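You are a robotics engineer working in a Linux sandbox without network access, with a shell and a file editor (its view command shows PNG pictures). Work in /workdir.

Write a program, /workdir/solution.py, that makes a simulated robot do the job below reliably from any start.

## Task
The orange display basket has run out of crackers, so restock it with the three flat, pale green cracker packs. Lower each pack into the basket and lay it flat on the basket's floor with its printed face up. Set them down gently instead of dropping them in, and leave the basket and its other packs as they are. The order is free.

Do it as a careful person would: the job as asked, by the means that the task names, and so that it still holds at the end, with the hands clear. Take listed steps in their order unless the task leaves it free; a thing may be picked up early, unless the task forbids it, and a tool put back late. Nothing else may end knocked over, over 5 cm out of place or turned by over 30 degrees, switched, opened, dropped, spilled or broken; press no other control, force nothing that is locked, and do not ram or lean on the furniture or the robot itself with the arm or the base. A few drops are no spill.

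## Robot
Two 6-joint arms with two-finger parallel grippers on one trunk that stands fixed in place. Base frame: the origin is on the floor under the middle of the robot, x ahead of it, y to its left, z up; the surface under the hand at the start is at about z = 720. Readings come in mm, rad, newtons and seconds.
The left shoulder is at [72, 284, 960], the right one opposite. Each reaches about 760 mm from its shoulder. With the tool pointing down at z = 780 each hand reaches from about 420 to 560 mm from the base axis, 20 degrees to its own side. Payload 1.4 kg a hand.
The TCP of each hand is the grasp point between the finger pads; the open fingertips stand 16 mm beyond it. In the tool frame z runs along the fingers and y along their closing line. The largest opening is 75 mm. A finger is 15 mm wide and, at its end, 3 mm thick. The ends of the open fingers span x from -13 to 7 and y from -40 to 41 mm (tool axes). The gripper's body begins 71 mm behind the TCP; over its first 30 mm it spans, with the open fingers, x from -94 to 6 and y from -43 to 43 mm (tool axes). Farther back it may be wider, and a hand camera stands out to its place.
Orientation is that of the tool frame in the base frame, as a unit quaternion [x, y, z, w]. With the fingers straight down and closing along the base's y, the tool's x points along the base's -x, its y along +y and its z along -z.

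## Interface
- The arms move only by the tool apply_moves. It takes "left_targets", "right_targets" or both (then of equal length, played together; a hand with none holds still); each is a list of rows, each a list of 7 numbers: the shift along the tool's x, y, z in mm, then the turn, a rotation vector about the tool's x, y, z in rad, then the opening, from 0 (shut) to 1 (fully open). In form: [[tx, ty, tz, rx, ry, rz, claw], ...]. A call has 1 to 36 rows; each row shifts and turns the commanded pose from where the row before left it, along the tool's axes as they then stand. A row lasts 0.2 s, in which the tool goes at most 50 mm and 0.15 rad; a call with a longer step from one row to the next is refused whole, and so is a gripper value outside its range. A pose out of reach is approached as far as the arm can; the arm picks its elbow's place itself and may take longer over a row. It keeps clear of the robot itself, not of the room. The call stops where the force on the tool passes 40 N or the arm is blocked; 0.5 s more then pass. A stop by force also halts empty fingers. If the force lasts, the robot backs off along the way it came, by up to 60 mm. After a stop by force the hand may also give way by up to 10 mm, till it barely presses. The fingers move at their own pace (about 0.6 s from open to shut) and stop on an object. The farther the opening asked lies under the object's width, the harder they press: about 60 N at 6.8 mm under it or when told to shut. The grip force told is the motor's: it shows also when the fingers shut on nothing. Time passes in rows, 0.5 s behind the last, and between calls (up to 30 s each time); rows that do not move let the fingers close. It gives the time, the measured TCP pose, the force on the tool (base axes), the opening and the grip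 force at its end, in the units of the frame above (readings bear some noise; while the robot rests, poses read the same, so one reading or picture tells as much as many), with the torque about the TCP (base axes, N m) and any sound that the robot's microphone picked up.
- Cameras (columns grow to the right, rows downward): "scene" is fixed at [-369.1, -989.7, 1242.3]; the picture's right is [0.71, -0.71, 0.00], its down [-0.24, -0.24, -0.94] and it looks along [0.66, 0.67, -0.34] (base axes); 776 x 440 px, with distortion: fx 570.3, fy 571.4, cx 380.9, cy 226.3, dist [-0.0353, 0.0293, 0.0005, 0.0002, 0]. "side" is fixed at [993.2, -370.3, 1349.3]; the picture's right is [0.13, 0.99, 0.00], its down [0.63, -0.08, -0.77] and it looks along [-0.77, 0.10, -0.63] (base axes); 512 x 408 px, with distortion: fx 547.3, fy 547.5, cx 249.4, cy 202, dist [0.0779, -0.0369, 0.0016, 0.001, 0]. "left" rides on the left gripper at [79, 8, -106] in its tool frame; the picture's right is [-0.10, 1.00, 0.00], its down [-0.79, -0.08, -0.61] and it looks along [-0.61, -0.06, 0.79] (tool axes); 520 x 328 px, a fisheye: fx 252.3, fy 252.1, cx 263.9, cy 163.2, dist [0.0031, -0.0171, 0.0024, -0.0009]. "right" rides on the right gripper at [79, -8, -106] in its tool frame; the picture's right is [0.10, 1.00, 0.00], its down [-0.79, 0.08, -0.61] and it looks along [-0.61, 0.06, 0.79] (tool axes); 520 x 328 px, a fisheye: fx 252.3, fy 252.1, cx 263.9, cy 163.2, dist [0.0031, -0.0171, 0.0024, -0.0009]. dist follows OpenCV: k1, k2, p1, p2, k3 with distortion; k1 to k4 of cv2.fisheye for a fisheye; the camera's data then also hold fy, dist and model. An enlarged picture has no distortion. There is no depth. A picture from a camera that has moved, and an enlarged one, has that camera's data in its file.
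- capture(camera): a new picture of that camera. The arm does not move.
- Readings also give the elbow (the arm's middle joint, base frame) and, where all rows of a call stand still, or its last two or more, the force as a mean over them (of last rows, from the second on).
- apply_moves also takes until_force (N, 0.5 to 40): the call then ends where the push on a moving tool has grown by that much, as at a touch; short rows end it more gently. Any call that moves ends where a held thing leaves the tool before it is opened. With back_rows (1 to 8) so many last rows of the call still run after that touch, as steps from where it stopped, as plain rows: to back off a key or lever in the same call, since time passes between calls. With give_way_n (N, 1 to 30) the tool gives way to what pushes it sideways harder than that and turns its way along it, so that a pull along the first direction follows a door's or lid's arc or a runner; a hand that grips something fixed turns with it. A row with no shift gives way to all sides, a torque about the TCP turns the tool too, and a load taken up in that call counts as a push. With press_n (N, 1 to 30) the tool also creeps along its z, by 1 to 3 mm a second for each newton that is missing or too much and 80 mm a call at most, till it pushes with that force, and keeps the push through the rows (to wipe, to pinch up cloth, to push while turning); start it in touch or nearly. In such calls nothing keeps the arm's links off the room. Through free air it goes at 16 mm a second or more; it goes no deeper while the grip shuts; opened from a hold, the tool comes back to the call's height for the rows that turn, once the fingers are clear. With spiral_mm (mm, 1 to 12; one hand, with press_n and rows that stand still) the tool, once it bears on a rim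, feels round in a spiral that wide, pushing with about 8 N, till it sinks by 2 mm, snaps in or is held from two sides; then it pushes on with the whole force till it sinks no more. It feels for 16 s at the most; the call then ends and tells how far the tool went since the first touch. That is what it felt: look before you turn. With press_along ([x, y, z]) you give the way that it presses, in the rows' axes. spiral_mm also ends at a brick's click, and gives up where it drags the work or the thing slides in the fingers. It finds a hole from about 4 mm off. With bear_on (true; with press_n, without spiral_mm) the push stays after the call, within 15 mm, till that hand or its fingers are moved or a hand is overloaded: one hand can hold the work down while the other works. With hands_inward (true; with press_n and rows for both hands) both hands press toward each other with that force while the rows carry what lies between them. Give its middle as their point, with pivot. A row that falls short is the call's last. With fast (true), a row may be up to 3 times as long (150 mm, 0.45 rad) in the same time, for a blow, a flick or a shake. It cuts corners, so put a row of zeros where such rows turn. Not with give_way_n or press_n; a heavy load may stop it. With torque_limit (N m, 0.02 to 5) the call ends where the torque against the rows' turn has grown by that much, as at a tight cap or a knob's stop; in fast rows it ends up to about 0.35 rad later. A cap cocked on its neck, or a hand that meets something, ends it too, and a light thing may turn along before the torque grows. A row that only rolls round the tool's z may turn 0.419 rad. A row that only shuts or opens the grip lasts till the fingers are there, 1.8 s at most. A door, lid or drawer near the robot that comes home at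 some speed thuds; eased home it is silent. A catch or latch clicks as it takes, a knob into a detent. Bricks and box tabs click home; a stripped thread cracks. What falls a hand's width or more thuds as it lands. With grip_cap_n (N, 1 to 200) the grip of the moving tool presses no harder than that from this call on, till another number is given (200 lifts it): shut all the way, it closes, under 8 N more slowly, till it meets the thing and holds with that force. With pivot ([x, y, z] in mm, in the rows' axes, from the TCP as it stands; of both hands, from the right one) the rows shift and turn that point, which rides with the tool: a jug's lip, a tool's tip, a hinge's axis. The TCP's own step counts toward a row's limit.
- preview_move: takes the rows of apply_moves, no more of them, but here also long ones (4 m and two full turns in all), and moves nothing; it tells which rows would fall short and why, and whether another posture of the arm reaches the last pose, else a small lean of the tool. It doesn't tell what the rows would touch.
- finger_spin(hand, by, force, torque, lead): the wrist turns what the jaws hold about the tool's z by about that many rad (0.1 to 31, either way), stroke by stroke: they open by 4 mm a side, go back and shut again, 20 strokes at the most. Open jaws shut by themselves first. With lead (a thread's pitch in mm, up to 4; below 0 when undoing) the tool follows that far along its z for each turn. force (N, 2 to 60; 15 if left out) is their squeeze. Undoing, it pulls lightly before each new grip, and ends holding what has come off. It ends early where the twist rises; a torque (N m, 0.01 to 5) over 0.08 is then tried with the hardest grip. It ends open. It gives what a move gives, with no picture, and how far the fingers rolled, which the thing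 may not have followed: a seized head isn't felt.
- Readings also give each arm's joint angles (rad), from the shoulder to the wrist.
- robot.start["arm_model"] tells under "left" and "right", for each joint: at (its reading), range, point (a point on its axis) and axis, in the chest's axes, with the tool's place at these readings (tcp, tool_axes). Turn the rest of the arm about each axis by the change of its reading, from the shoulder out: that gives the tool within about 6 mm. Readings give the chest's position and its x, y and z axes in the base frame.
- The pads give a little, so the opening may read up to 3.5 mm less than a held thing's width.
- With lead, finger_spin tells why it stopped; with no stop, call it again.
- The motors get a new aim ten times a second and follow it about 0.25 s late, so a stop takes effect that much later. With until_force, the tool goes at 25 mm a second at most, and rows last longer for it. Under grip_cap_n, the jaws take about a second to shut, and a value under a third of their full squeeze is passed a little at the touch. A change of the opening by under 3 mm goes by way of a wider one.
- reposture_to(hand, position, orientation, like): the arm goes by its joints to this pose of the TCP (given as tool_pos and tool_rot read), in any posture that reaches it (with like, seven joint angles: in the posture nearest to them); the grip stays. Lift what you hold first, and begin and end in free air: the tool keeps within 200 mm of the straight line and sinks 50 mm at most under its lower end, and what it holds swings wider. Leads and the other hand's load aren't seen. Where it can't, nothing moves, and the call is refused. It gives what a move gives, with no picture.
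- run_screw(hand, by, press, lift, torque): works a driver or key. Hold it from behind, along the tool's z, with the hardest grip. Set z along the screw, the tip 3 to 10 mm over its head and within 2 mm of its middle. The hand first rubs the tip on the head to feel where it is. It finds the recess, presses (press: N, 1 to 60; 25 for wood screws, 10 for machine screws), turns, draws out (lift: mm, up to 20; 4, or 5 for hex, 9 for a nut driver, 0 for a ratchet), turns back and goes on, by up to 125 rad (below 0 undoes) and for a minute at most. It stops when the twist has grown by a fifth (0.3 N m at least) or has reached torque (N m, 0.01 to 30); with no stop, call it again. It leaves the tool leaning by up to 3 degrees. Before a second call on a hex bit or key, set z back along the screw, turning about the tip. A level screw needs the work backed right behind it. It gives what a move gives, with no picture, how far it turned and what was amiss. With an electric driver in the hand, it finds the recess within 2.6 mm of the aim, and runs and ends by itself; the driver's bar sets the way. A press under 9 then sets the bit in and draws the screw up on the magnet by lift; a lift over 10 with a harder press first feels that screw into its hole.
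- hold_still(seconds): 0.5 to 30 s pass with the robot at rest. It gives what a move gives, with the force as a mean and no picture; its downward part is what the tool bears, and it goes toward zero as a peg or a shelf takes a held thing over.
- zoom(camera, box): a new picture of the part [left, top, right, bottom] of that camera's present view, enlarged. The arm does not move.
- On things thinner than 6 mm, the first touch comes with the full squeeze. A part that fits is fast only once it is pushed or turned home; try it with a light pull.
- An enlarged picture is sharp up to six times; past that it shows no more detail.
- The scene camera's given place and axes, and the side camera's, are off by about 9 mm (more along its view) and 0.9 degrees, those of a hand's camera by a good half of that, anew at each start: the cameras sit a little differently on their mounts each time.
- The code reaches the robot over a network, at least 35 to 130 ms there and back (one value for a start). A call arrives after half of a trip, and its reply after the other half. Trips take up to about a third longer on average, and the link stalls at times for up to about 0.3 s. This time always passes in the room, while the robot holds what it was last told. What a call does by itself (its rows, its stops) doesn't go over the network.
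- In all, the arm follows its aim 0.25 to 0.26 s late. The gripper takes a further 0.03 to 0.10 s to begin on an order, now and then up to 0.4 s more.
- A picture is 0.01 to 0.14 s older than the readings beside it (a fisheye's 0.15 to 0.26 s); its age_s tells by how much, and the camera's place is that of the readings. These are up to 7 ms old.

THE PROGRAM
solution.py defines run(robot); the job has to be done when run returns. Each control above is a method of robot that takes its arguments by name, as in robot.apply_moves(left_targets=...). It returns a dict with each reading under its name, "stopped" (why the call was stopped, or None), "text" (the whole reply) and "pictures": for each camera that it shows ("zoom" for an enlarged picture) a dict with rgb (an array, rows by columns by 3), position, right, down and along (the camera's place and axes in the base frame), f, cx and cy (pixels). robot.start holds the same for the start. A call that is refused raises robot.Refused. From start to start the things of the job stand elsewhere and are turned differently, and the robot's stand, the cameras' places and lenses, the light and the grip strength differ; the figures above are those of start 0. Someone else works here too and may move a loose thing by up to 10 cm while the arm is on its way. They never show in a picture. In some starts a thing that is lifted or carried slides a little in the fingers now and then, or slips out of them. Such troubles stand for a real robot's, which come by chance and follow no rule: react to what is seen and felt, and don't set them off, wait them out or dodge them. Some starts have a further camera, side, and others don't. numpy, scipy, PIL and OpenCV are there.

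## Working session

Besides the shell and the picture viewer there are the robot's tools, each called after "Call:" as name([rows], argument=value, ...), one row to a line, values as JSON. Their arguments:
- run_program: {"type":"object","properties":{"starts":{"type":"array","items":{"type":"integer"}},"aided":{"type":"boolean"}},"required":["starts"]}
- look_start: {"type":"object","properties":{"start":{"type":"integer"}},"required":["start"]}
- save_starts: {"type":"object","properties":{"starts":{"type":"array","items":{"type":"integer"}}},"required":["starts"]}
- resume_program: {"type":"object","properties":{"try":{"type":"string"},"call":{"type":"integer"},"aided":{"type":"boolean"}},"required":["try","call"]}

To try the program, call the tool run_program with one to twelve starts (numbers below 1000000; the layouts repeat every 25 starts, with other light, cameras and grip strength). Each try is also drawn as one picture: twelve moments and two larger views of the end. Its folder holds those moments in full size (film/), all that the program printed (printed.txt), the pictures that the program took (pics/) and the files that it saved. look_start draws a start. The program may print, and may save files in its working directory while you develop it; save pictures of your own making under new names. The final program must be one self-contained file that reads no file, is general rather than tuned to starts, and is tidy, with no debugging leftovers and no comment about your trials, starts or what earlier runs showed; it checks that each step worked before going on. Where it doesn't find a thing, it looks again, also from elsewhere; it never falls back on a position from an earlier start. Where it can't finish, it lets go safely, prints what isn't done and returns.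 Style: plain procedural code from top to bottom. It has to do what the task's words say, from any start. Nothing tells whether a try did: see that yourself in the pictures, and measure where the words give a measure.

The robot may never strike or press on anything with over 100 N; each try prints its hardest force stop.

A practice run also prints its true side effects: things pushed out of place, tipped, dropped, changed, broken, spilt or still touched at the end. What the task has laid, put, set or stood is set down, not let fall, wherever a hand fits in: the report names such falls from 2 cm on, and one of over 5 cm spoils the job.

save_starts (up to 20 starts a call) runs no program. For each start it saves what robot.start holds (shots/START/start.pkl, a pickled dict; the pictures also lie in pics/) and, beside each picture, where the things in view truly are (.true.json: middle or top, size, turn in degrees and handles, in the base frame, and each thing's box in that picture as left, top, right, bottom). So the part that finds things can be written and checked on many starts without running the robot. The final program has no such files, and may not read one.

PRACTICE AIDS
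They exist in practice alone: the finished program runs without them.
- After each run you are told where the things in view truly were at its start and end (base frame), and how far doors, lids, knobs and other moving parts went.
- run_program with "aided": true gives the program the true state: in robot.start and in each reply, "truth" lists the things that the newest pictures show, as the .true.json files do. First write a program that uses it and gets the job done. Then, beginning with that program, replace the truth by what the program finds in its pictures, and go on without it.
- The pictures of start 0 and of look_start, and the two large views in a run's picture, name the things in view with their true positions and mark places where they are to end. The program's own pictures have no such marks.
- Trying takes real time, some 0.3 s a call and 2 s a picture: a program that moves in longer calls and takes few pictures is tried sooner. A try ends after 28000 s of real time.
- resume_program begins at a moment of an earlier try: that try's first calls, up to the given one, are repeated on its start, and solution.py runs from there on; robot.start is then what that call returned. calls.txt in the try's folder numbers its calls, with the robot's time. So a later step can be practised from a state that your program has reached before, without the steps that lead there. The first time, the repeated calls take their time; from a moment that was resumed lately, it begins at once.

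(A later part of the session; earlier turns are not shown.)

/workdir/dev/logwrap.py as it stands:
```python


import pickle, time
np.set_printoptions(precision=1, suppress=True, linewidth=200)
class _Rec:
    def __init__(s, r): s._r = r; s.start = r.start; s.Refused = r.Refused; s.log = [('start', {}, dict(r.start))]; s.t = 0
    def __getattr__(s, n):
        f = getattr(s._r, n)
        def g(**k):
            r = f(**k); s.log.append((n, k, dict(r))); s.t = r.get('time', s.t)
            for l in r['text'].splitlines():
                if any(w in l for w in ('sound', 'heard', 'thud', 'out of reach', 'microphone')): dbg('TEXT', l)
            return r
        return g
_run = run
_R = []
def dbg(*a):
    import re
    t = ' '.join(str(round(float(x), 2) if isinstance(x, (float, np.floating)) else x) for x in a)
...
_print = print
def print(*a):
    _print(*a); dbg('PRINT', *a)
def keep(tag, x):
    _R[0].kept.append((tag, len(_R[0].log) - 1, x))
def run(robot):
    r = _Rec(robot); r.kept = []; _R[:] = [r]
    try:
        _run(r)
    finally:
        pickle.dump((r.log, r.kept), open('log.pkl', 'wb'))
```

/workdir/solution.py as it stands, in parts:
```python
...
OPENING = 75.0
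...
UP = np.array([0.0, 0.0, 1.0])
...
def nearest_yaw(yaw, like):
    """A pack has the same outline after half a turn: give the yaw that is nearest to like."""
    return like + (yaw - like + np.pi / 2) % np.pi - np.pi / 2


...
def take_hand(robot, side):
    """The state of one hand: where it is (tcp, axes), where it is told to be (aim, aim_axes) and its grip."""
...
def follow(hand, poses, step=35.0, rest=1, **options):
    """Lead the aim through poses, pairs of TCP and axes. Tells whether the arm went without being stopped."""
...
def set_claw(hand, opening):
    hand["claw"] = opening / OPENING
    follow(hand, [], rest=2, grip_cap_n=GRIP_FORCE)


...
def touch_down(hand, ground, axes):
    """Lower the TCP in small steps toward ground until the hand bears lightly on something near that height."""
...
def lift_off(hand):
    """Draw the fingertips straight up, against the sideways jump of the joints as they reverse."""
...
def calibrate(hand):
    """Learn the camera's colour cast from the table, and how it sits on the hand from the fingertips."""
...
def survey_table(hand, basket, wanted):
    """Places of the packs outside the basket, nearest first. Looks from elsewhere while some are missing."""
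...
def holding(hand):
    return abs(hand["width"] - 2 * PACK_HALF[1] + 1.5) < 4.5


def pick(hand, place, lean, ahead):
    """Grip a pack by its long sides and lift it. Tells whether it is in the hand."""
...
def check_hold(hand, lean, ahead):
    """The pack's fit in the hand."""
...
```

View /workdir/dev/a.png

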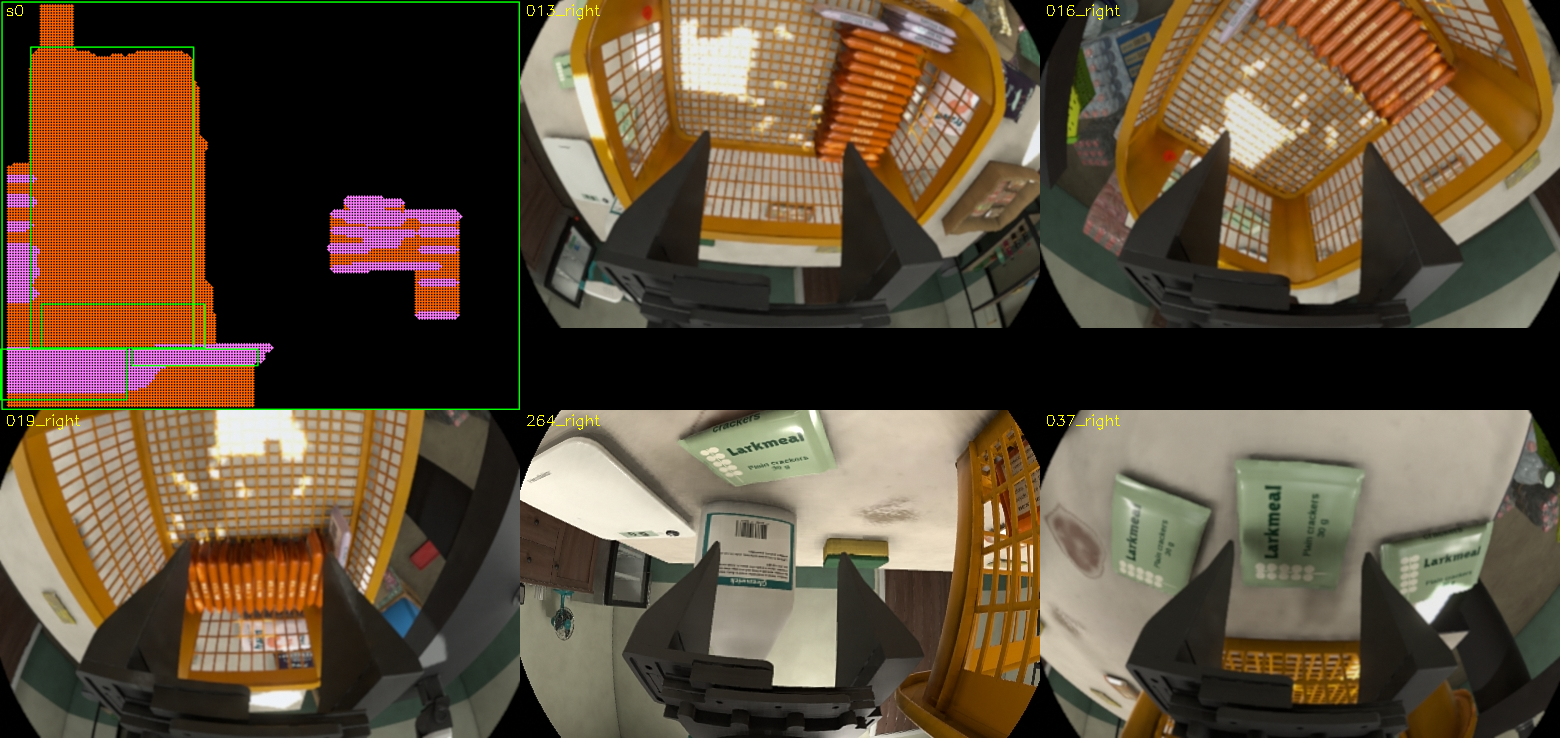

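```bash
cd /workdir && head -7 runs/008_start14/dbg.txt; cat > dev/e5.py <<'E'
def run(robot):
    global GRIP_FORCE
    hand = take_hand(robot, "right")
    calibrate(hand)
    B = [t for t in robot.start['truth'] if t['name'] == 'orange display basket'][0]
    basket = np.array([*B['top'][:2], 720, np.radians(B['yaw'])])
    for force in (16, 35, 60, 8, 16, 35, 60, 8):
        GRIP_FORCE = force
        packs = survey_table(hand, basket, 3)
        pack = min(packs, key=lambda p: np.hypot(p[0] - 400, p[1] + 480))
        pack[3] = nearest_yaw(pack[3], -0.4)
        dbg('FORCE', force)
        if pick(hand, pack, 0.15, 0):
            p0 = hand['aim'].copy(); ax = hand['aim_axes']; g = hand['tcp'] * [1, 1, 0] + UP * 737
            check_hold(hand, 0.15, 0)
            for k in range(2):
                if follow(hand, [(p0 + [0, 0, 40], ax), (p0 + [0, -60, 40], ax), (p0 + [20, 0, 60], ax), (p0 + [0, -60, 40], ax), (p0 + [0, 0, 40], ax), (p0 - [0, 0, 20], ax)], step=20):
                    check_hold(hand, 0.15, 0)
                else: break
            if holding(hand):
                touch_down(hand, g, ax); set_claw(hand, OPENING); lift_off(hand)
        set_claw(hand, OPENING); hand['held'] = []
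E
cat src/p[1-5]*.py dev/e5.py dev/logwrap.py > solution.py
```

```text
[8 9s] cal [100. 107.1 121.7] [1.4 2.2 -4.8]
[14 22s] slot [117.5 -30.4 6. 4.7] [414.6 -46.3 726. 7.9 0.2 0. 16.4]
[16 26s] packs [438.8 -368. 720. 0.6 461.8 -508. 720. 2. 714.7 -347. 720. 1.9]
[21 33s]   home 110.0 [453.8 -519.9 720.7] [-66.6] [-1.4 -1.2] 1.0 [7.2 -12.6 -108.6]
[24 36s]   home 56.48 [452.5 -521.2 720.4] [-66.6] [-1.5 -1.4] 1.0 [0.5 -2.5 -57.9]
[26 37s]   home 29.0 None
[27 38s] slot [117.5 -30.4 6. 4.7] [414.6 -46.3 726. 7.9 0.2 0. 16.4]
```

Call:
run_program(starts=[21,14,9], aided=true)

```text
start 21: the program ran to its end; ended at 502 s after 447 calls; force stops 0; side effects: none; picture: runs/009_start21/film.png
truly, at the start (base frame, mm): cracker pack middle [453.0, -512.0, 725.0], turned 101.0 degrees; orange display basket top [529.0, -111.0, 726.0], turned 6.0 degrees; cracker pack middle [602.0, -383.0, 725.0], turned -144.0 degrees; cracker pack middle [622.0, -496.0, 725.0], turned -170.0 degrees; sandwich biscuit pack middle [409.0, -17.0, 753.0], turned 5.0 degrees; sandwich biscuit pack middle [413.0, -32.0, 753.0], turned 5.0 degrees; sandwich biscuit pack middle [413.0, -48.0, 753.0], turned 5.0 degrees; sandwich biscuit pack middle [413.0, -64.0, 753.0], turned 5.0 degrees; sandwich biscuit pack middle [415.0, -79.0, 753.0], turned 5.0 degrees; sandwich biscuit pack middle [414.0, -95.0, 753.0], turned 5.0 degrees; sandwich biscuit pack middle [416.0, -110.0, 753.0], turned 5.0 degrees; sandwich biscuit pack middle [422.0, -126.0, 753.0], turned 5.0 degrees; sandwich biscuit pack middle [423.0, -141.0, 753.0], turned 5.0 degrees; sandwich biscuit pack middle [421.0, -157.0, 753.0], turned 5.0 degrees; sandwich biscuit pack middle [425.0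, -172.0, 753.0], turned 5.0 degrees; tea biscuit pack middle [400.0, -262.0, 759.0], turned 6.0 degrees
truly, at the end (base frame, mm): cracker pack middle [443.0, -501.0, 725.0], turned 100.0 degrees; orange display basket top [529.0, -111.0, 726.0], turned 6.0 degrees; cracker pack middle [602.0, -383.0, 725.0], turned -144.0 degrees; cracker pack middle [622.0, -496.0, 725.0], turned -170.0 degrees; sandwich biscuit pack middle [409.0, -17.0, 753.0], turned 5.0 degrees; sandwich biscuit pack middle [413.0, -32.0, 753.0], turned 5.0 degrees; sandwich biscuit pack middle [413.0, -48.0, 753.0], turned 5.0 degrees; sandwich biscuit pack middle [413.0, -64.0, 753.0], turned 5.0 degrees; tea biscuit pack middle [400.0, -262.0, 759.0], turned 6.0 degrees; sandwich biscuit pack middle [415.0, -79.0, 753.0], turned 5.0 degrees; sandwich biscuit pack middle [414.0, -95.0, 753.0], turned 5.0 degrees; sandwich biscuit pack middle [416.0, -110.0, 753.0], turned 5.0 degrees; tea biscuit pack middle [399.0, -250.0, 759.0], turned 6.0 degrees; sandwich biscuit pack middle [422.0, -126.0, 753.0], turned 5.0 degrees; tea biscuit pack middle [398.0, -238.0, 759.0], turned 6.0 degrees; sandwich biscuit pack middle [423.0, -141.0, 753.0], turned 5.0 degrees

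start 14: the program ran to its end; ended at 360 s after 337 calls; force stops 0; side effects: cracker was dropped, not set down; picture: runs/009_start14/film.png
truly, at the start (base frame, mm): cracker pack middle [455.0, -516.0, 725.0], turned 111.0 degrees; orange display basket top [535.0, -78.0, 726.0], turned 177.0 degrees; cracker pack middle [440.0, -369.0, 725.0], turned 30.0 degrees; cracker pack middle [708.0, -364.0, 725.0], turned 108.0 degrees; display basket middle [535.0, -84.0, 802.0], turned 177.0 degrees; crisp bag middle [455.0, 209.0, 741.0], turned -89.0 degrees; tea biscuit pack middle [589.0, 31.0, 759.0], turned 177.0 degrees; sandwich biscuit pack middle [637.0, -2.0, 753.0], turned 176.0 degrees; sandwich biscuit pack middle [644.0, -65.0, 753.0], turned 176.0 degrees; sandwich biscuit pack middle [643.0, -80.0, 753.0], turned 176.0 degrees; sandwich biscuit pack middle [642.0, 13.0, 753.0], turned 176.0 degrees; sandwich biscuit pack middle [647.0, -34.0, 753.0], turned 176.0 degrees; sandwich biscuit pack middle [649.0, -49.0, 753.0], turned 176.0 degrees; sandwich biscuit pack middle [650.0, -18.0, 753.0], turned 176.0 degrees; sandwich biscuit pack middle [646.0, -96.0, 753.0], turned 176.0 degrees; sandwich biscuit pack middle [643.0, -127.0, 753.0], turned 176.0 degrees
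truly, at the end (base frame, mm): cracker pack middle [444.0, -472.0, 725.0], turned 109.0 degrees; orange display basket top [535.0, -78.0, 726.0], turned 177.0 degrees; cracker pack middle [440.0, -369.0, 725.0], turned 30.0 degrees; cracker pack middle [708.0, -364.0, 725.0], turned 108.0 degrees; display basket middle [535.0, -84.0, 802.0], turned 177.0 degrees; kitchen scale middle [760.0, -550.0, 729.0], turned 90.0 degrees; crisp bag middle [455.0, 209.0, 741.0], turned -89.0 degrees; tea biscuit pack middle [589.0, 31.0, 759.0], turned 177.0 degrees; sandwich biscuit pack middle [639.0, -189.0, 753.0], turned 176.0 degrees; spray bottle trigger middle [812.0, -429.0, 945.0], turned to -0.0 degrees (shut 0.0, open 20.0); spray bottle middle [825.0, -395.0, 855.0], turned 70.0 degrees; sandwich biscuit pack middle [637.0, -174.0, 753.0], turned 176.0 degrees; sandwich biscuit pack middle [637.0, -2.0, 753.0], turned 176.0 degrees; kitchen scale tare button middle [846.0, -495.0, 739.0], slid to -0.0 (shut 0.0, open 2.0); sandwich biscuit pack middle [644.0, -65.0, 753.0], turned 176.0 degrees; sandwich biscuit pack middle [643.0, -80.0, 753.0], turned 176.0 degrees
truly, parts that move: spray bottle trigger turns from 0 (shut) to 20 (open) degrees: -0 at the start, -0 to -0 on the way, -0 at the end; kitchen scale tare button slides from 0 (shut) to 2 (open) mm: -0 at the start, -0 to -0 on the way, -0 at the end
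The arm didn't get to its aim: stopped in row 5 (right hand): the held thing left the tool; the commanded pose is now the measured one
The arm didn't get to its aim: stopped in row 9 (right hand): the held thing left the tool; the commanded pose is now the measured one
The arm didn't get to its aim: stopped in row 8 (right hand): the held thing left the tool; the commanded pose is now the measured one

start 9: the program ran to its end; ended at 435 s after 405 calls; force stops 0; side effects: none; picture: runs/009_start9/film.png
truly, at the start (base frame, mm): cracker pack middle [397.0, -431.0, 725.0], turned 171.0 degrees; orange display basket top [499.0, -70.0, 726.0], turned -90.0 degrees; cracker pack middle [554.0, -377.0, 725.0], turned -21.0 degrees; cracker pack middle [544.0, -486.0, 725.0], turned -1.0 degrees; tea biscuit pack middle [388.0, -21.0, 759.0], turned -90.0 degrees; tea biscuit pack middle [363.0, 74.0, 759.0], turned -90.0 degrees; tea biscuit pack middle [375.0, 74.0, 759.0], turned -90.0 degrees; tea biscuit pack middle [387.0, 74.0, 759.0], turned -90.0 degrees; sandwich biscuit pack middle [403.0, 33.0, 753.0], turned -92.0 degrees; sandwich biscuit pack middle [419.0, 28.0, 753.0], turned -91.0 degrees; sandwich biscuit pack middle [434.0, 42.0, 753.0], turned -92.0 degrees; sandwich biscuit pack middle [450.0, 40.0, 753.0], turned -91.0 degrees; sandwich biscuit pack middle [465.0, 42.0, 753.0], turned -91.0 degrees; sandwich biscuit pack middle [481.0, 38.0, 753.0], turned -91.0 degrees; sandwich biscuit pack middle [497.0, 38.0, 753.0], turned -91.0 degrees; display basket middle [505.0, -70.0, 802.0], turned -90.0 degrees
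truly, at the end (base frame, mm): cracker pack middle [423.0, -540.0, 725.0], turned 170.0 degrees; orange display basket top [499.0, -70.0, 726.0], turned -90.0 degrees; cracker pack middle [554.0, -377.0, 725.0], turned -21.0 degrees; cracker pack middle [544.0, -486.0, 725.0], turned -1.0 degrees; tea biscuit pack middle [388.0, -21.0, 759.0], turned -90.0 degrees; tea biscuit pack middle [363.0, 74.0, 759.0], turned -90.0 degrees; tea biscuit pack middle [375.0, 74.0, 759.0], turned -90.0 degrees; tea biscuit pack middle [387.0, 74.0, 759.0], turned -90.0 degrees; sandwich biscuit pack middle [403.0, 33.0, 753.0], turned -92.0 degrees; sandwich biscuit pack middle [419.0, 28.0, 753.0], turned -91.0 degrees; sandwich biscuit pack middle [434.0, 42.0, 753.0], turned -92.0 degrees; sandwich biscuit pack middle [450.0, 40.0, 753.0], turned -91.0 degrees; sandwich biscuit pack middle [465.0, 42.0, 753.0], turned -91.0 degrees; sandwich biscuit pack middle [481.0, 38.0, 753.0], turned -91.0 degrees; sandwich biscuit pack middle [497.0, 38.0, 753.0], turned -91.0 degrees; display basket middle [505.0, -70.0, 802.0], turned -90.0 degrees
```

```bash
cd /workdir && for s in 21 14 9; do echo == $s; grep 'FORCE\|hold\|down\|TEXT\|PRINT\|None' runs/009_start$s/dbg.txt | cut -c1-110; done
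```

```text
== 21
[8 5s] FORCE 16
[29 25s]   down True [3.2 1.6 -2.6] [-0.8 -0.9 0.3]
[35 31s]   hold 66.9 [3.1 0.9 -2.8] [-0.5] [0.4 -0.9] 0.74
[37 37s]   hold 66.9 [2.8 0.8 -2.7] [-0.6] [0.4 -0.7] 0.72
[39 43s]   hold 66.9 [2.8 0.6 -2.5] [-0.7] [0.4 -0.7] 0.67
[62 67s] FORCE 35
[83 86s]   down True [-1.6 -1.3 -3.1] [1. 0.2 0.2]
[90 93s]   hold 66.6 [-0.8 1.3 -3.5] [0.2] [0.3 0.4] 0.74
[92 99s]   hold 66.6 [-1. 0.9 -2.8] [-0.4] [-0.4 0.6] 0.69
[94 105s]   hold 66.6 [-0.7 1.1 -3.5] [0.4] [0.6 0.6] 0.72
[119 131s] FORCE 60
[140 150s]   down True [-1. -2.4 -3. ] [0.9 0.2 0.1]
[146 156s]   hold 66.3 [-0.2 1.2 -3.6] [-0.1] [0.3 0.4] 0.7
[148 162s]   hold 66.3 [-0.2 1.1 -3.6] [-0.4] [0.6 0.4] 0.73
[150 168s]   hold 66.3 [-0.2 0.9 -3.7] [-0.6] [0.4 0.4] 0.72
[173 192s] FORCE 8
[195 212s]   down True [0.3 0.5 -3.4] [0.6 0.3 -0.1]
[201 219s]   hold 67.2 [1. 1.1 -3.3] [0.5] [0.8 0.8] 0.72
[203 224s]   hold 67.2 [0.5 1.1 -3.2] [-0.5] [-0.4 0.9] 0.68
[205 230s]   hold 67.0 [0.7 0.7 -8.9] [-0.5] [0.4 1.3] 0.74
[227 254s] FORCE 16
[247 273s]   down True [0.1 0.8 -2.3] [0.5 -0.1 -0.1]
[253 279s]   hold 66.8 [-0. 0.9 -2.6] [-0.7] [-0.5 0.4] 0.69
[255 284s]   hold 66.8 [-0. 0.9 -2.5] [-0.8] [-0.2 0.3] 0.68
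[257 290s]   hold 66.8 [-0.4 1. -5.5] [-0.3] [0.9 -0.8] 0.76
[280 315s] FORCE 35
[303 336s]   down True [-0.8 -1. -1.9] [1.3 0.8 -0.1]
[310 344s]   hold 66.6 [-1.2 1.3 -2.1] [0.4] [-0.1 1.2] 0.72
[312 349s]   hold 66.6 [-0.9 1.2 -2.2] [0.3] [0.1 1.2] 0.72
[314 355s]   hold 66.6 [-0.8 1.1 -2.4] [0.3] [0. 1.2] 0.73
[340 382s] FORCE 60
[362 402s]   down True [-0.4 -0.9 -1.6] [1.5 0.4 -0.1]
[368 409s]   hold 66.4 [0.2 1.5 -2.1] [0.2] [-0.2 0.8] 0.69
[370 415s]   hold 66.4 [0.3 1.2 -2.1] [0.5] [-0.1 0.8] 0.68
[372 421s]   hold 66.4 [0.1 0.8 -2.2] [-0.5] [-1.1 0.8] 0.67
[396 446s] FORCE 8
[417 466s]   down True [1.9 1.5 -2.6] [0.7 -0.3 -0.3]
[423 472s]   hold 67.2 [1.9 1.1 -2.2] [0.1] [-0.4 0.1] 0.73
[425 478s]   hold 67.2 [1.5 1.2 -2.4] [-0.1] [-0.7 0.1] 0.71
[427 484s]   hold 67.2 [1. 1.3 -2.5] [0.4] [0.1 0.1] 0.71
== 14
[8 6s] FORCE 16
[29 25s]   down True [0.8 0.2 -2.4] [-0.5 -0.4 -0.3]
[35 31s]   hold 67.3 [0.4 -1. -1.6] [-0.4] [0.8 0. ] 0.68
[37 36s]   hold 67.3 [0.6 -0.9 -2. ] [-0.3] [0.9 0. ] 0.69
[39 42s]   hold 66.7 [0.4 -1.1 -8.3] [-0.7] [0.7 0.6] 0.72
[62 65s] FORCE 35
[83 84s]   down True [0.6 -0. -3.3] [0.3 0.2 -0.2]
[90 90s]   hold 66.6 [0.1 -1. -2.4] [-0.5] [0.1 0.7] 0.7
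[92 96s]   hold 66.6 [0.2 -1. -2.3] [-0.7] [-0. 0.8] 0.69
[94 102s]   hold 66.6 [0.3 -0.8 -2.4] [-0.5] [0. 0.8] 0.69
[119 126s] FORCE 60
[141 146s]   down True [-0.8 -0.6 -2.9] [0.5 0.5 -0. ]
[148 153s]   hold 66.4 [-0.8 -1.3 -2.2] [-0.5] [-0. 0.8] 0.69
[150 158s]   hold 66.4 [-1. -0.9 -2.1] [-0.6] [-0. 0.7] 0.68
[152 164s]   hold 66.4 [-0.6 -1.1 -2.3] [-0.7] [-0.1 0.7] 0.69
[177 188s] FORCE 8
[198 207s]   down True [-0.4 -0.1 -2.2] [-0.3 -0.1 0. ]
[203 214s] PRINT The arm didn't get to its aim: stopped in row 5 right hand: the held thing left the tool; the
[207 221s] FORCE 16
[228 240s]   down True [-0.3 -0.9 -2.2] [0.4 0.4 -0.2]
[234 246s]   hold 66.9 [-0.7 -1.1 -2.1] [-0.5] [0.3 0.8] 0.69
[235 248s] PRINT The arm didn't get to its aim: stopped in row 9 right hand: the held thing left the tool; the
[239 254s] FORCE 35
[249 265s]   home 29.0 None
[253 271s] FORCE 60
[274 290s]   down True [-1. -1.3 -2.8] [0.5 0. 0.3]
[280 296s]   hold 66.4 [-0.4 -1.1 -2.4] [-0.6] [0.1 0.3] 0.69
[282 302s]   hold 66.4 [-1. -1.1 -2. ] [-0.6] [-0. 0.3] 0.68
[284 308s]   hold 66.4 [-1. -0.8 -2.4] [-0.7] [-0. 0.4] 0.68
[308 332s] FORCE 8
[329 350s]   down True [0.3 -0.1 -2.5] [-0.3 -0.3 0.3]
[335 357s]   hold 67.1 [-1.1 -0.9 -6.9] [-0.6] [0.6 -2. ] 0.72
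[336 359s] PRINT The arm didn't get to its aim: stopped in row 8 right hand: the held thing left the tool; the
== 9
[8 6s] FORCE 16
[18 15s]   home 29.0 None
[22 20s] FORCE 35
[44 39s]   down True [1.7 1.2 -2.1] [-0.9 0.7 -0.5]
[50 46s]   hold 66.4 [1.1 -0.1 -1.9] [-1.6] [-0.3 1. ] 0.56
[52 51s]   hold 66.4 [1.1 -0.5 -2.1] [-1.6] [0.1 1. ] 0.55
[54 57s]   hold 66.3 [1.2 -0.4 -2.5] [-1.4] [-0. 1.4] 0.56
[77 80s] FORCE 60
[99 99s]   down True [0.9 1.9 -2.8] [0.1 2.5 -0.1]
[105 105s]   hold 66.4 [0.4 -0.2 -1.9] [-1.9] [-0.9 1.3] 0.56
[107 111s]   hold 66.4 [0.4 -0.1 -1.9] [-2.3] [-1.1 1.4] 0.58
[109 116s]   hold 66.4 [0.4 -0.1 -2. ] [-2.2] [-1.1 1.5] 0.58
[132 139s] FORCE 8
[153 158s]   down True [1.4 0.5 -2.7] [-0.3 -0. -0.3]
[159 164s]   hold 66.7 [1.1 -0.1 -2.3] [-0.2] [0.4 0.3] 0.61
[161 170s]   hold 66.7 [0.8 -0.5 -2.2] [-1.1] [-0.8 0.5] 0.58
[163 175s]   hold 66.7 [0.7 -0.1 -2.3] [0.4] [1.3 0.3] 0.61
[186 198s] FORCE 16
[207 216s]   down True [3. 1.6 -2.8] [-0.2 -0.8 -0.6]
[213 223s]   hold 67.1 [1.9 -0.2 -2.3] [0.5] [1.7 -0.9] 0.59
[215 229s]   hold 67.1 [2. -0.4 -2. ] [0.6] [2. -0.8] 0.61
[217 234s]   hold 67.1 [2.2 -0.3 -2.4] [0.5] [1.8 -0.8] 0.62
[240 258s] FORCE 35
[262 277s]   down True [2.5 1.8 -2.1] [-0.5 0.3 -0.1]
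[269 284s]   hold 66.7 [1.5 -0.2 -2. ] [0.2] [2.2 0.2] 0.6
[271 289s]   hold 66.7 [1.4 -0.7 -2. ] [0.1] [2.2 0.2] 0.6
[273 295s]   hold 66.6 [1.3 -0.6 -3.2] [-1.] [0.9 -0.1] 0.57
[298 320s] FORCE 60
[319 338s]   down True [0.9 2.9 -2.4] [-0.4 1. -0.2]
[325 344s]   hold 66.2 [-0. -0.2 -1.9] [-1.4] [-0.2 1. ] 0.57
[327 350s]   hold 66.2 [0.1 -0.4 -1.8] [-2.] [-1.1 1.4] 0.57
[329 355s]   hold 66.2 [0.1 -0.4 -1.8] [-2.1] [-1.3 1.4] 0.58
[353 379s] FORCE 8
[375 398s]   down True [-0.4 1.6 -2.3] [-1.1 2.4 0.2]
[381 405s]   hold 67.1 [-0.7 -0.4 -2. ] [0.1] [2.1 1.1] 0.62
[383 411s]   hold 67.1 [-0.6 -0.4 -1.7] [-1.3] [-0.5 1.5] 0.6
[385 417s]   hold 67.1 [-0.1 -0.2 -1.9] [-0.5] [0.8 1.3] 0.59
```

```bash
cd /workdir && ls . dev src runs && cat dev/mk.sh dev/logwrap.py && cat src/p1_geometry.py
```

```text
.:
dev
pics
runs
shots
solution.py
src
start0

dev:
a.png
b.png
bk.pkl
bk.py
bk2.py
col.py
e1.py
e2.py
e3.py
e4.py
e5.py
explib.py
hm.py
ik.py
lay.py
lg.py
lib.py
lib2.py
loc.py
logwrap.py
m1.png
m2.png
mk.sh
mont.py
s0.png
sight.pkl
summ.py
t2.py
t3.py
t4.py
t5.py
t6.py
t7.py
t8.py
t9.py
tile.py
tp.py
tv.py
v1.py

runs:
003_start6
004_start6
005_start0
005_start1
005_start13
005_start9
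006_start11
006_start13
006_start14
006_start19
006_start21
006_start3
007_start14
008_start0
008_start11
008_start14
008_start21
009_start14
009_start21
009_start9

src:
p1_geometry.py
p2_vision.py
p3_planning.py
p4_motion.py
p5_job.py
cd /workdir; cat src/p[1-5]*.py dev/logwrap.py > solution.py; python3 -m py_compile solution.py; rm -rf __pycache__


import pickle, time
np.set_printoptions(precision=1, suppress=True, linewidth=200)
class _Rec:
    def __init__(s, r): s._r = r; s.start = r.start; s.Refused = r.Refused; s.log = [('start', {}, dict(r.start))]; s.t = 0
    def __getattr__(s, n):
        f = getattr(s._r, n)
        def g(**k):
            r = f(**k); s.log.append((n, k, dict(r))); s.t = r.get('time', s.t)
            for l in r['text'].splitlines():
                if any(w in l for w in ('sound', 'heard', 'thud', 'out of reach', 'microphone')): dbg('TEXT', l)
            return r
        return g
_run = run
_R = []
def dbg(*a):
    import re
    t = ' '.join(str(round(float(x), 2) if isinstance(x, (float, np.floating)) else x) for x in a)
    t = re.sub(r'(?<=\S) +', ' ', re.sub(r'array|np.float64|[(),]', '', t)).replace('[ ', '[')
    open('dbg.txt', 'a').write(f'[{len(_R[0].log) - 1} {_R[0].t:.0f}s] {t}\n')
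_print = print
def print(*a):
    _print(*a); dbg('PRINT', *a)
def keep(tag, x):
    _R[0].kept.append((tag, len(_R[0].log) - 1, x))
def run(robot):
    r = _Rec(robot); r.kept = []; _R[:] = [r]
    try:
        _run(r)
    finally:
        pickle.dump((r.log, r.kept), open('log.pkl', 'wb'))
"""Restock the orange display basket with the three pale green cracker packs.

The right hand does the work and finds everything with its own camera; the left hand is parked.
Lengths are in mm and angles in rad. The place of a thing is [x, y, z of its underside, yaw].
"""
import itertools

import cv2
import numpy as np
from scipy.ndimage import distance_transform_edt, map_coordinates
from scipy.optimize import least_squares
from scipy.spatial.transform import Rotation

TABLE_Z = 720.0
PACK_COUNT = 3
PACK_HALF = np.array([46.0, 34.0])
PACK_THICK = 11.0

BASKET_HALF = np.array([184.0, 147.0])      # inside of the walls, at their foot
BASKET_FLARE = 0.118                        # the walls lean out by this much for each mm of height
BASKET_CORNER = 28.0
BASKET_LIP = 27.0
BASKET_HEIGHT = 165.0
FLOOR_HALF = np.array([176.0, 125.0])       # the flat mesh floor
FLOOR_Z = TABLE_Z + 6.0
STOCK_HEIGHTS = (61.0, 73.0)                 # tops of the upright red and lilac packs

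OPENING = 75.0
TIP = 16.0                                  # the fingertips stand this far beyond the TCP
TIP_CORNERS = np.array([[4.0, -38.7, TIP], [4.0, 38.7, TIP]])
TIP_OUTLINE = np.array([[4.0, 0.0, TIP], [-8.0, 0.0, TIP]])
WRIST_MOTOR = (64.0, 45.0)                  # a ball round it: how far outward of the wrist, and its radius
UP = np.array([0.0, 0.0, 1.0])

GRIP_FORCE = 16.0
CARRY_Z = 935.0
LEANS = (0.0, 0.1, 0.2, 0.3, 0.4, 0.5)
SLIDE_LEANS = (0.3, 0.45, 0.55, 0.65, 0.75, 0.1)
SLIDE_OPENING = 30.0
SAFE_CORNER = np.array([460.0, -540.0])
GRIPS_AHEAD = (0.0, -20.0, 20.0)
ROOM_CELL = 4.0
ROOM_CORNER = np.array([120.0, -720.0, TABLE_Z])
ROOM_CELLS = np.array([185, 230, 60])


# ---------------------------------------------------------------- geometry

def turn(vector):
    return cv2.Rodrigues(np.asarray(vector, float))[0]


def turn_vector(matrix):
    return Rotation.from_matrix(matrix).as_rotvec()


def yawed(angle):
    return turn(UP * angle)


def unit(vectors):
    return vectors / np.maximum(np.linalg.norm(vectors, axis=-1, keepdims=True), 1e-9)


def nearest_yaw(yaw, like):
    """A pack has the same outline after half a turn: give the yaw that is nearest to like."""
    return like + (yaw - like + np.pi / 2) % np.pi - np.pi / 2


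def hand_axes(heading, lean=0.0):
    """Tool axes with a level closing line and the fingers leaning from straight down toward heading."""
    return yawed(heading) @ turn([0, -lean, 0]) @ np.diag([-1.0, 1.0, -1.0])


def heading_of(axes):
    return np.arctan2(-axes[0, 1], axes[1, 1])


def to_base(place, points):
    return np.asarray(points) @ yawed(place[3]).T + place[:3]


def to_local(place, points):
    return (np.asarray(points) - place[:3]) @ yawed(place[3])


def grid(*values):
    return np.array(list(itertools.product(*values)), float)


def along_loop(corners, spacing):
    """Evenly spaced points on a closed polygon, and its direction at each."""
    sides = np.roll(corners, -1, axis=0) - corners
    ends = np.cumsum(np.linalg.norm(sides, axis=1))
    walked = np.arange(spacing / 2, ends[-1], spacing)
    side = np.searchsorted(ends, walked)
    tangents = unit(sides)[side]
    return (corners + sides)[side] - tangents * (ends[side] - walked)[:, None], tangents


# ---------------------------------------------------------------- shapes

PACK_HULL = np.vstack([grid([-46, 46], [-33.5, 33.5], [5.5]),
                       grid([-38, 38], [-33, 33], [3, 8]),
                       grid([-36, 36], [-30.5, 30.5], [0, PACK_THICK])])

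MESH_WINDOWS = np.array(
    [[[side * (BASKET_HALF[0] + BASKET_FLARE * z), y, z] for y, z in [(-77, 25), (95, 25), (101, 140), (-83, 140)]]
     for side in (-1, 1)]
    + [[[x, side * (BASKET_HALF[1] + BASKET_FLARE * z), z] for x, z in [(-148, 10), (148, 10), (151, top), (-151, top)]]
       for side, top in [(-1, 73), (1, 140)]]
    + [[[x, y, FLOOR_Z - TABLE_Z] for x, y in [(177, 128), (-177, 128), (-177, -137), (177, -137)]]])


def basket_foot(spacing):
    """Points round the foot of the wall, the outward direction and the wall's height at each."""
    corners = [[*((BASKET_HALF - BASKET_CORNER) * np.sign([np.cos(a), np.sin(a)])
                  + BASKET_CORNER * np.array([np.cos(a), np.sin(a)])), 0.0]
               for a in np.radians(np.arange(2.5, 360, 5))]
    foot, tangents = along_loop(np.array(corners), spacing)
    heights = np.interp(foot[:, 1], [-147, -135, -109, -76], [75, 115, 149, BASKET_HEIGHT])
    return foot, np.cross(tangents, UP), heights[:, None]


def basket_edges():
    """Borders of the basket's solid parts: points, tangents and the direction to the open side."""
    foot, outward, heights = basket_foot(10)
    inner = foot + heights * (UP + BASKET_FLARE * outward)
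    tangents = unit(np.roll(inner, -1, axis=0) - np.roll(inner, 1, axis=0))
    edges = [(inner, tangents, -outward), (inner + BASKET_LIP * outward - 3 * UP, tangents, outward)]
    for window in MESH_WINDOWS:
        points, tangents = along_loop(window, 12)
        inward = window.mean(axis=0) - points
        edges.append((points, tangents, unit(inward - tangents * np.sum(inward * tangents, axis=1, keepdims=True))))
    return [np.vstack(part) for part in zip(*edges)]


def basket_patches():
    """Small quadrilaterals that make up the basket's solid parts."""
    foot, outward, heights = basket_foot(12)
    wall = UP + BASKET_FLARE * outward
    sill, lintel = heights / 2, heights / 2
    for window in MESH_WINDOWS[:4]:
        beside = np.linalg.norm(foot - window[:2].mean(axis=0), axis=1) < np.linalg.norm(window[1] - window[0]) / 2
        sill[beside], lintel[beside] = window[:, 2].min(), window[:, 2].max()
    mesh = np.clip(foot, MESH_WINDOWS[4].min(axis=0), MESH_WINDOWS[4].max(axis=0))
    rim = foot + heights * wall
    lip = rim + BASKET_LIP * outward - 3 * UP
    strips = [(mesh, foot), (foot, foot + sill * wall), (foot + lintel * wall, rim), (rim, lip)]
    return np.vstack([np.stack([a, np.roll(a, 1, axis=0), np.roll(b, 1, axis=0), b], axis=1) for a, b in strips])


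def pack_edges(eye):
    """A pack's outline as seen from eye: points, tangents and the outward direction."""
    ahead = unit(-eye)
    across = np.linalg.svd(ahead[None])[2][1:]
    flat = (PACK_HULL - eye) @ across.T / ((PACK_HULL - eye) @ ahead)[:, None]
    outline = PACK_HULL[cv2.convexHull(np.float32(flat * 1000), returnPoints=False).ravel()]
    points, tangents = along_loop(outline, 3)
    return points, tangents, unit(points - UP * PACK_THICK / 2)


def finger_solids(width):
    """Convex pieces of the fingers and their rail, in the tool frame."""
    solids = [grid([-92, -8], [y, y + 15], [-59, -100]) for y in range(-60, 60, 15)]
    for side in (-1, 1):
        cuts = [grid(x, [side * width / 2, side * (width / 2 + thick)], z) for x, thick, z in
                [([-8, 4], 2.5, [TIP]), ([-20, 7], 5, [3]), ([-35, 7], 9, [-17]), ([-70, 7], 20, [-47, -60])]]
        solids += [np.vstack(pair) for pair in zip(cuts, cuts[1:])]
    return solids




def hand_balls(width):
    """Balls (x, y, z, radius) that cover the hand, in the tool frame."""
    depths = np.linspace(TIP, -47, 8)
    backs = np.interp(depths, [-47, -17, 0, TIP], [-70, -35, -20, -8])
    sides = width / 2 + np.interp(depths, [-47, -17, 0, TIP], [20, 9, 5, 2.5])
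    fingers = [grid([back, back / 2, 5], [-side, side], [z], [0]) for back, side, z in zip(backs, sides, depths)]
    rail = grid(np.linspace(-92, 4, 5), np.linspace(-58, 58, 6), [-50, -66], [0])
    body = grid([-44], [0], np.arange(-100, -250, -28), [35])
    return np.vstack([*fingers, rail, body, [[30, -4, -105, 14], [58, -8, -112, 14], [87, -8, -116, 22]]])
```

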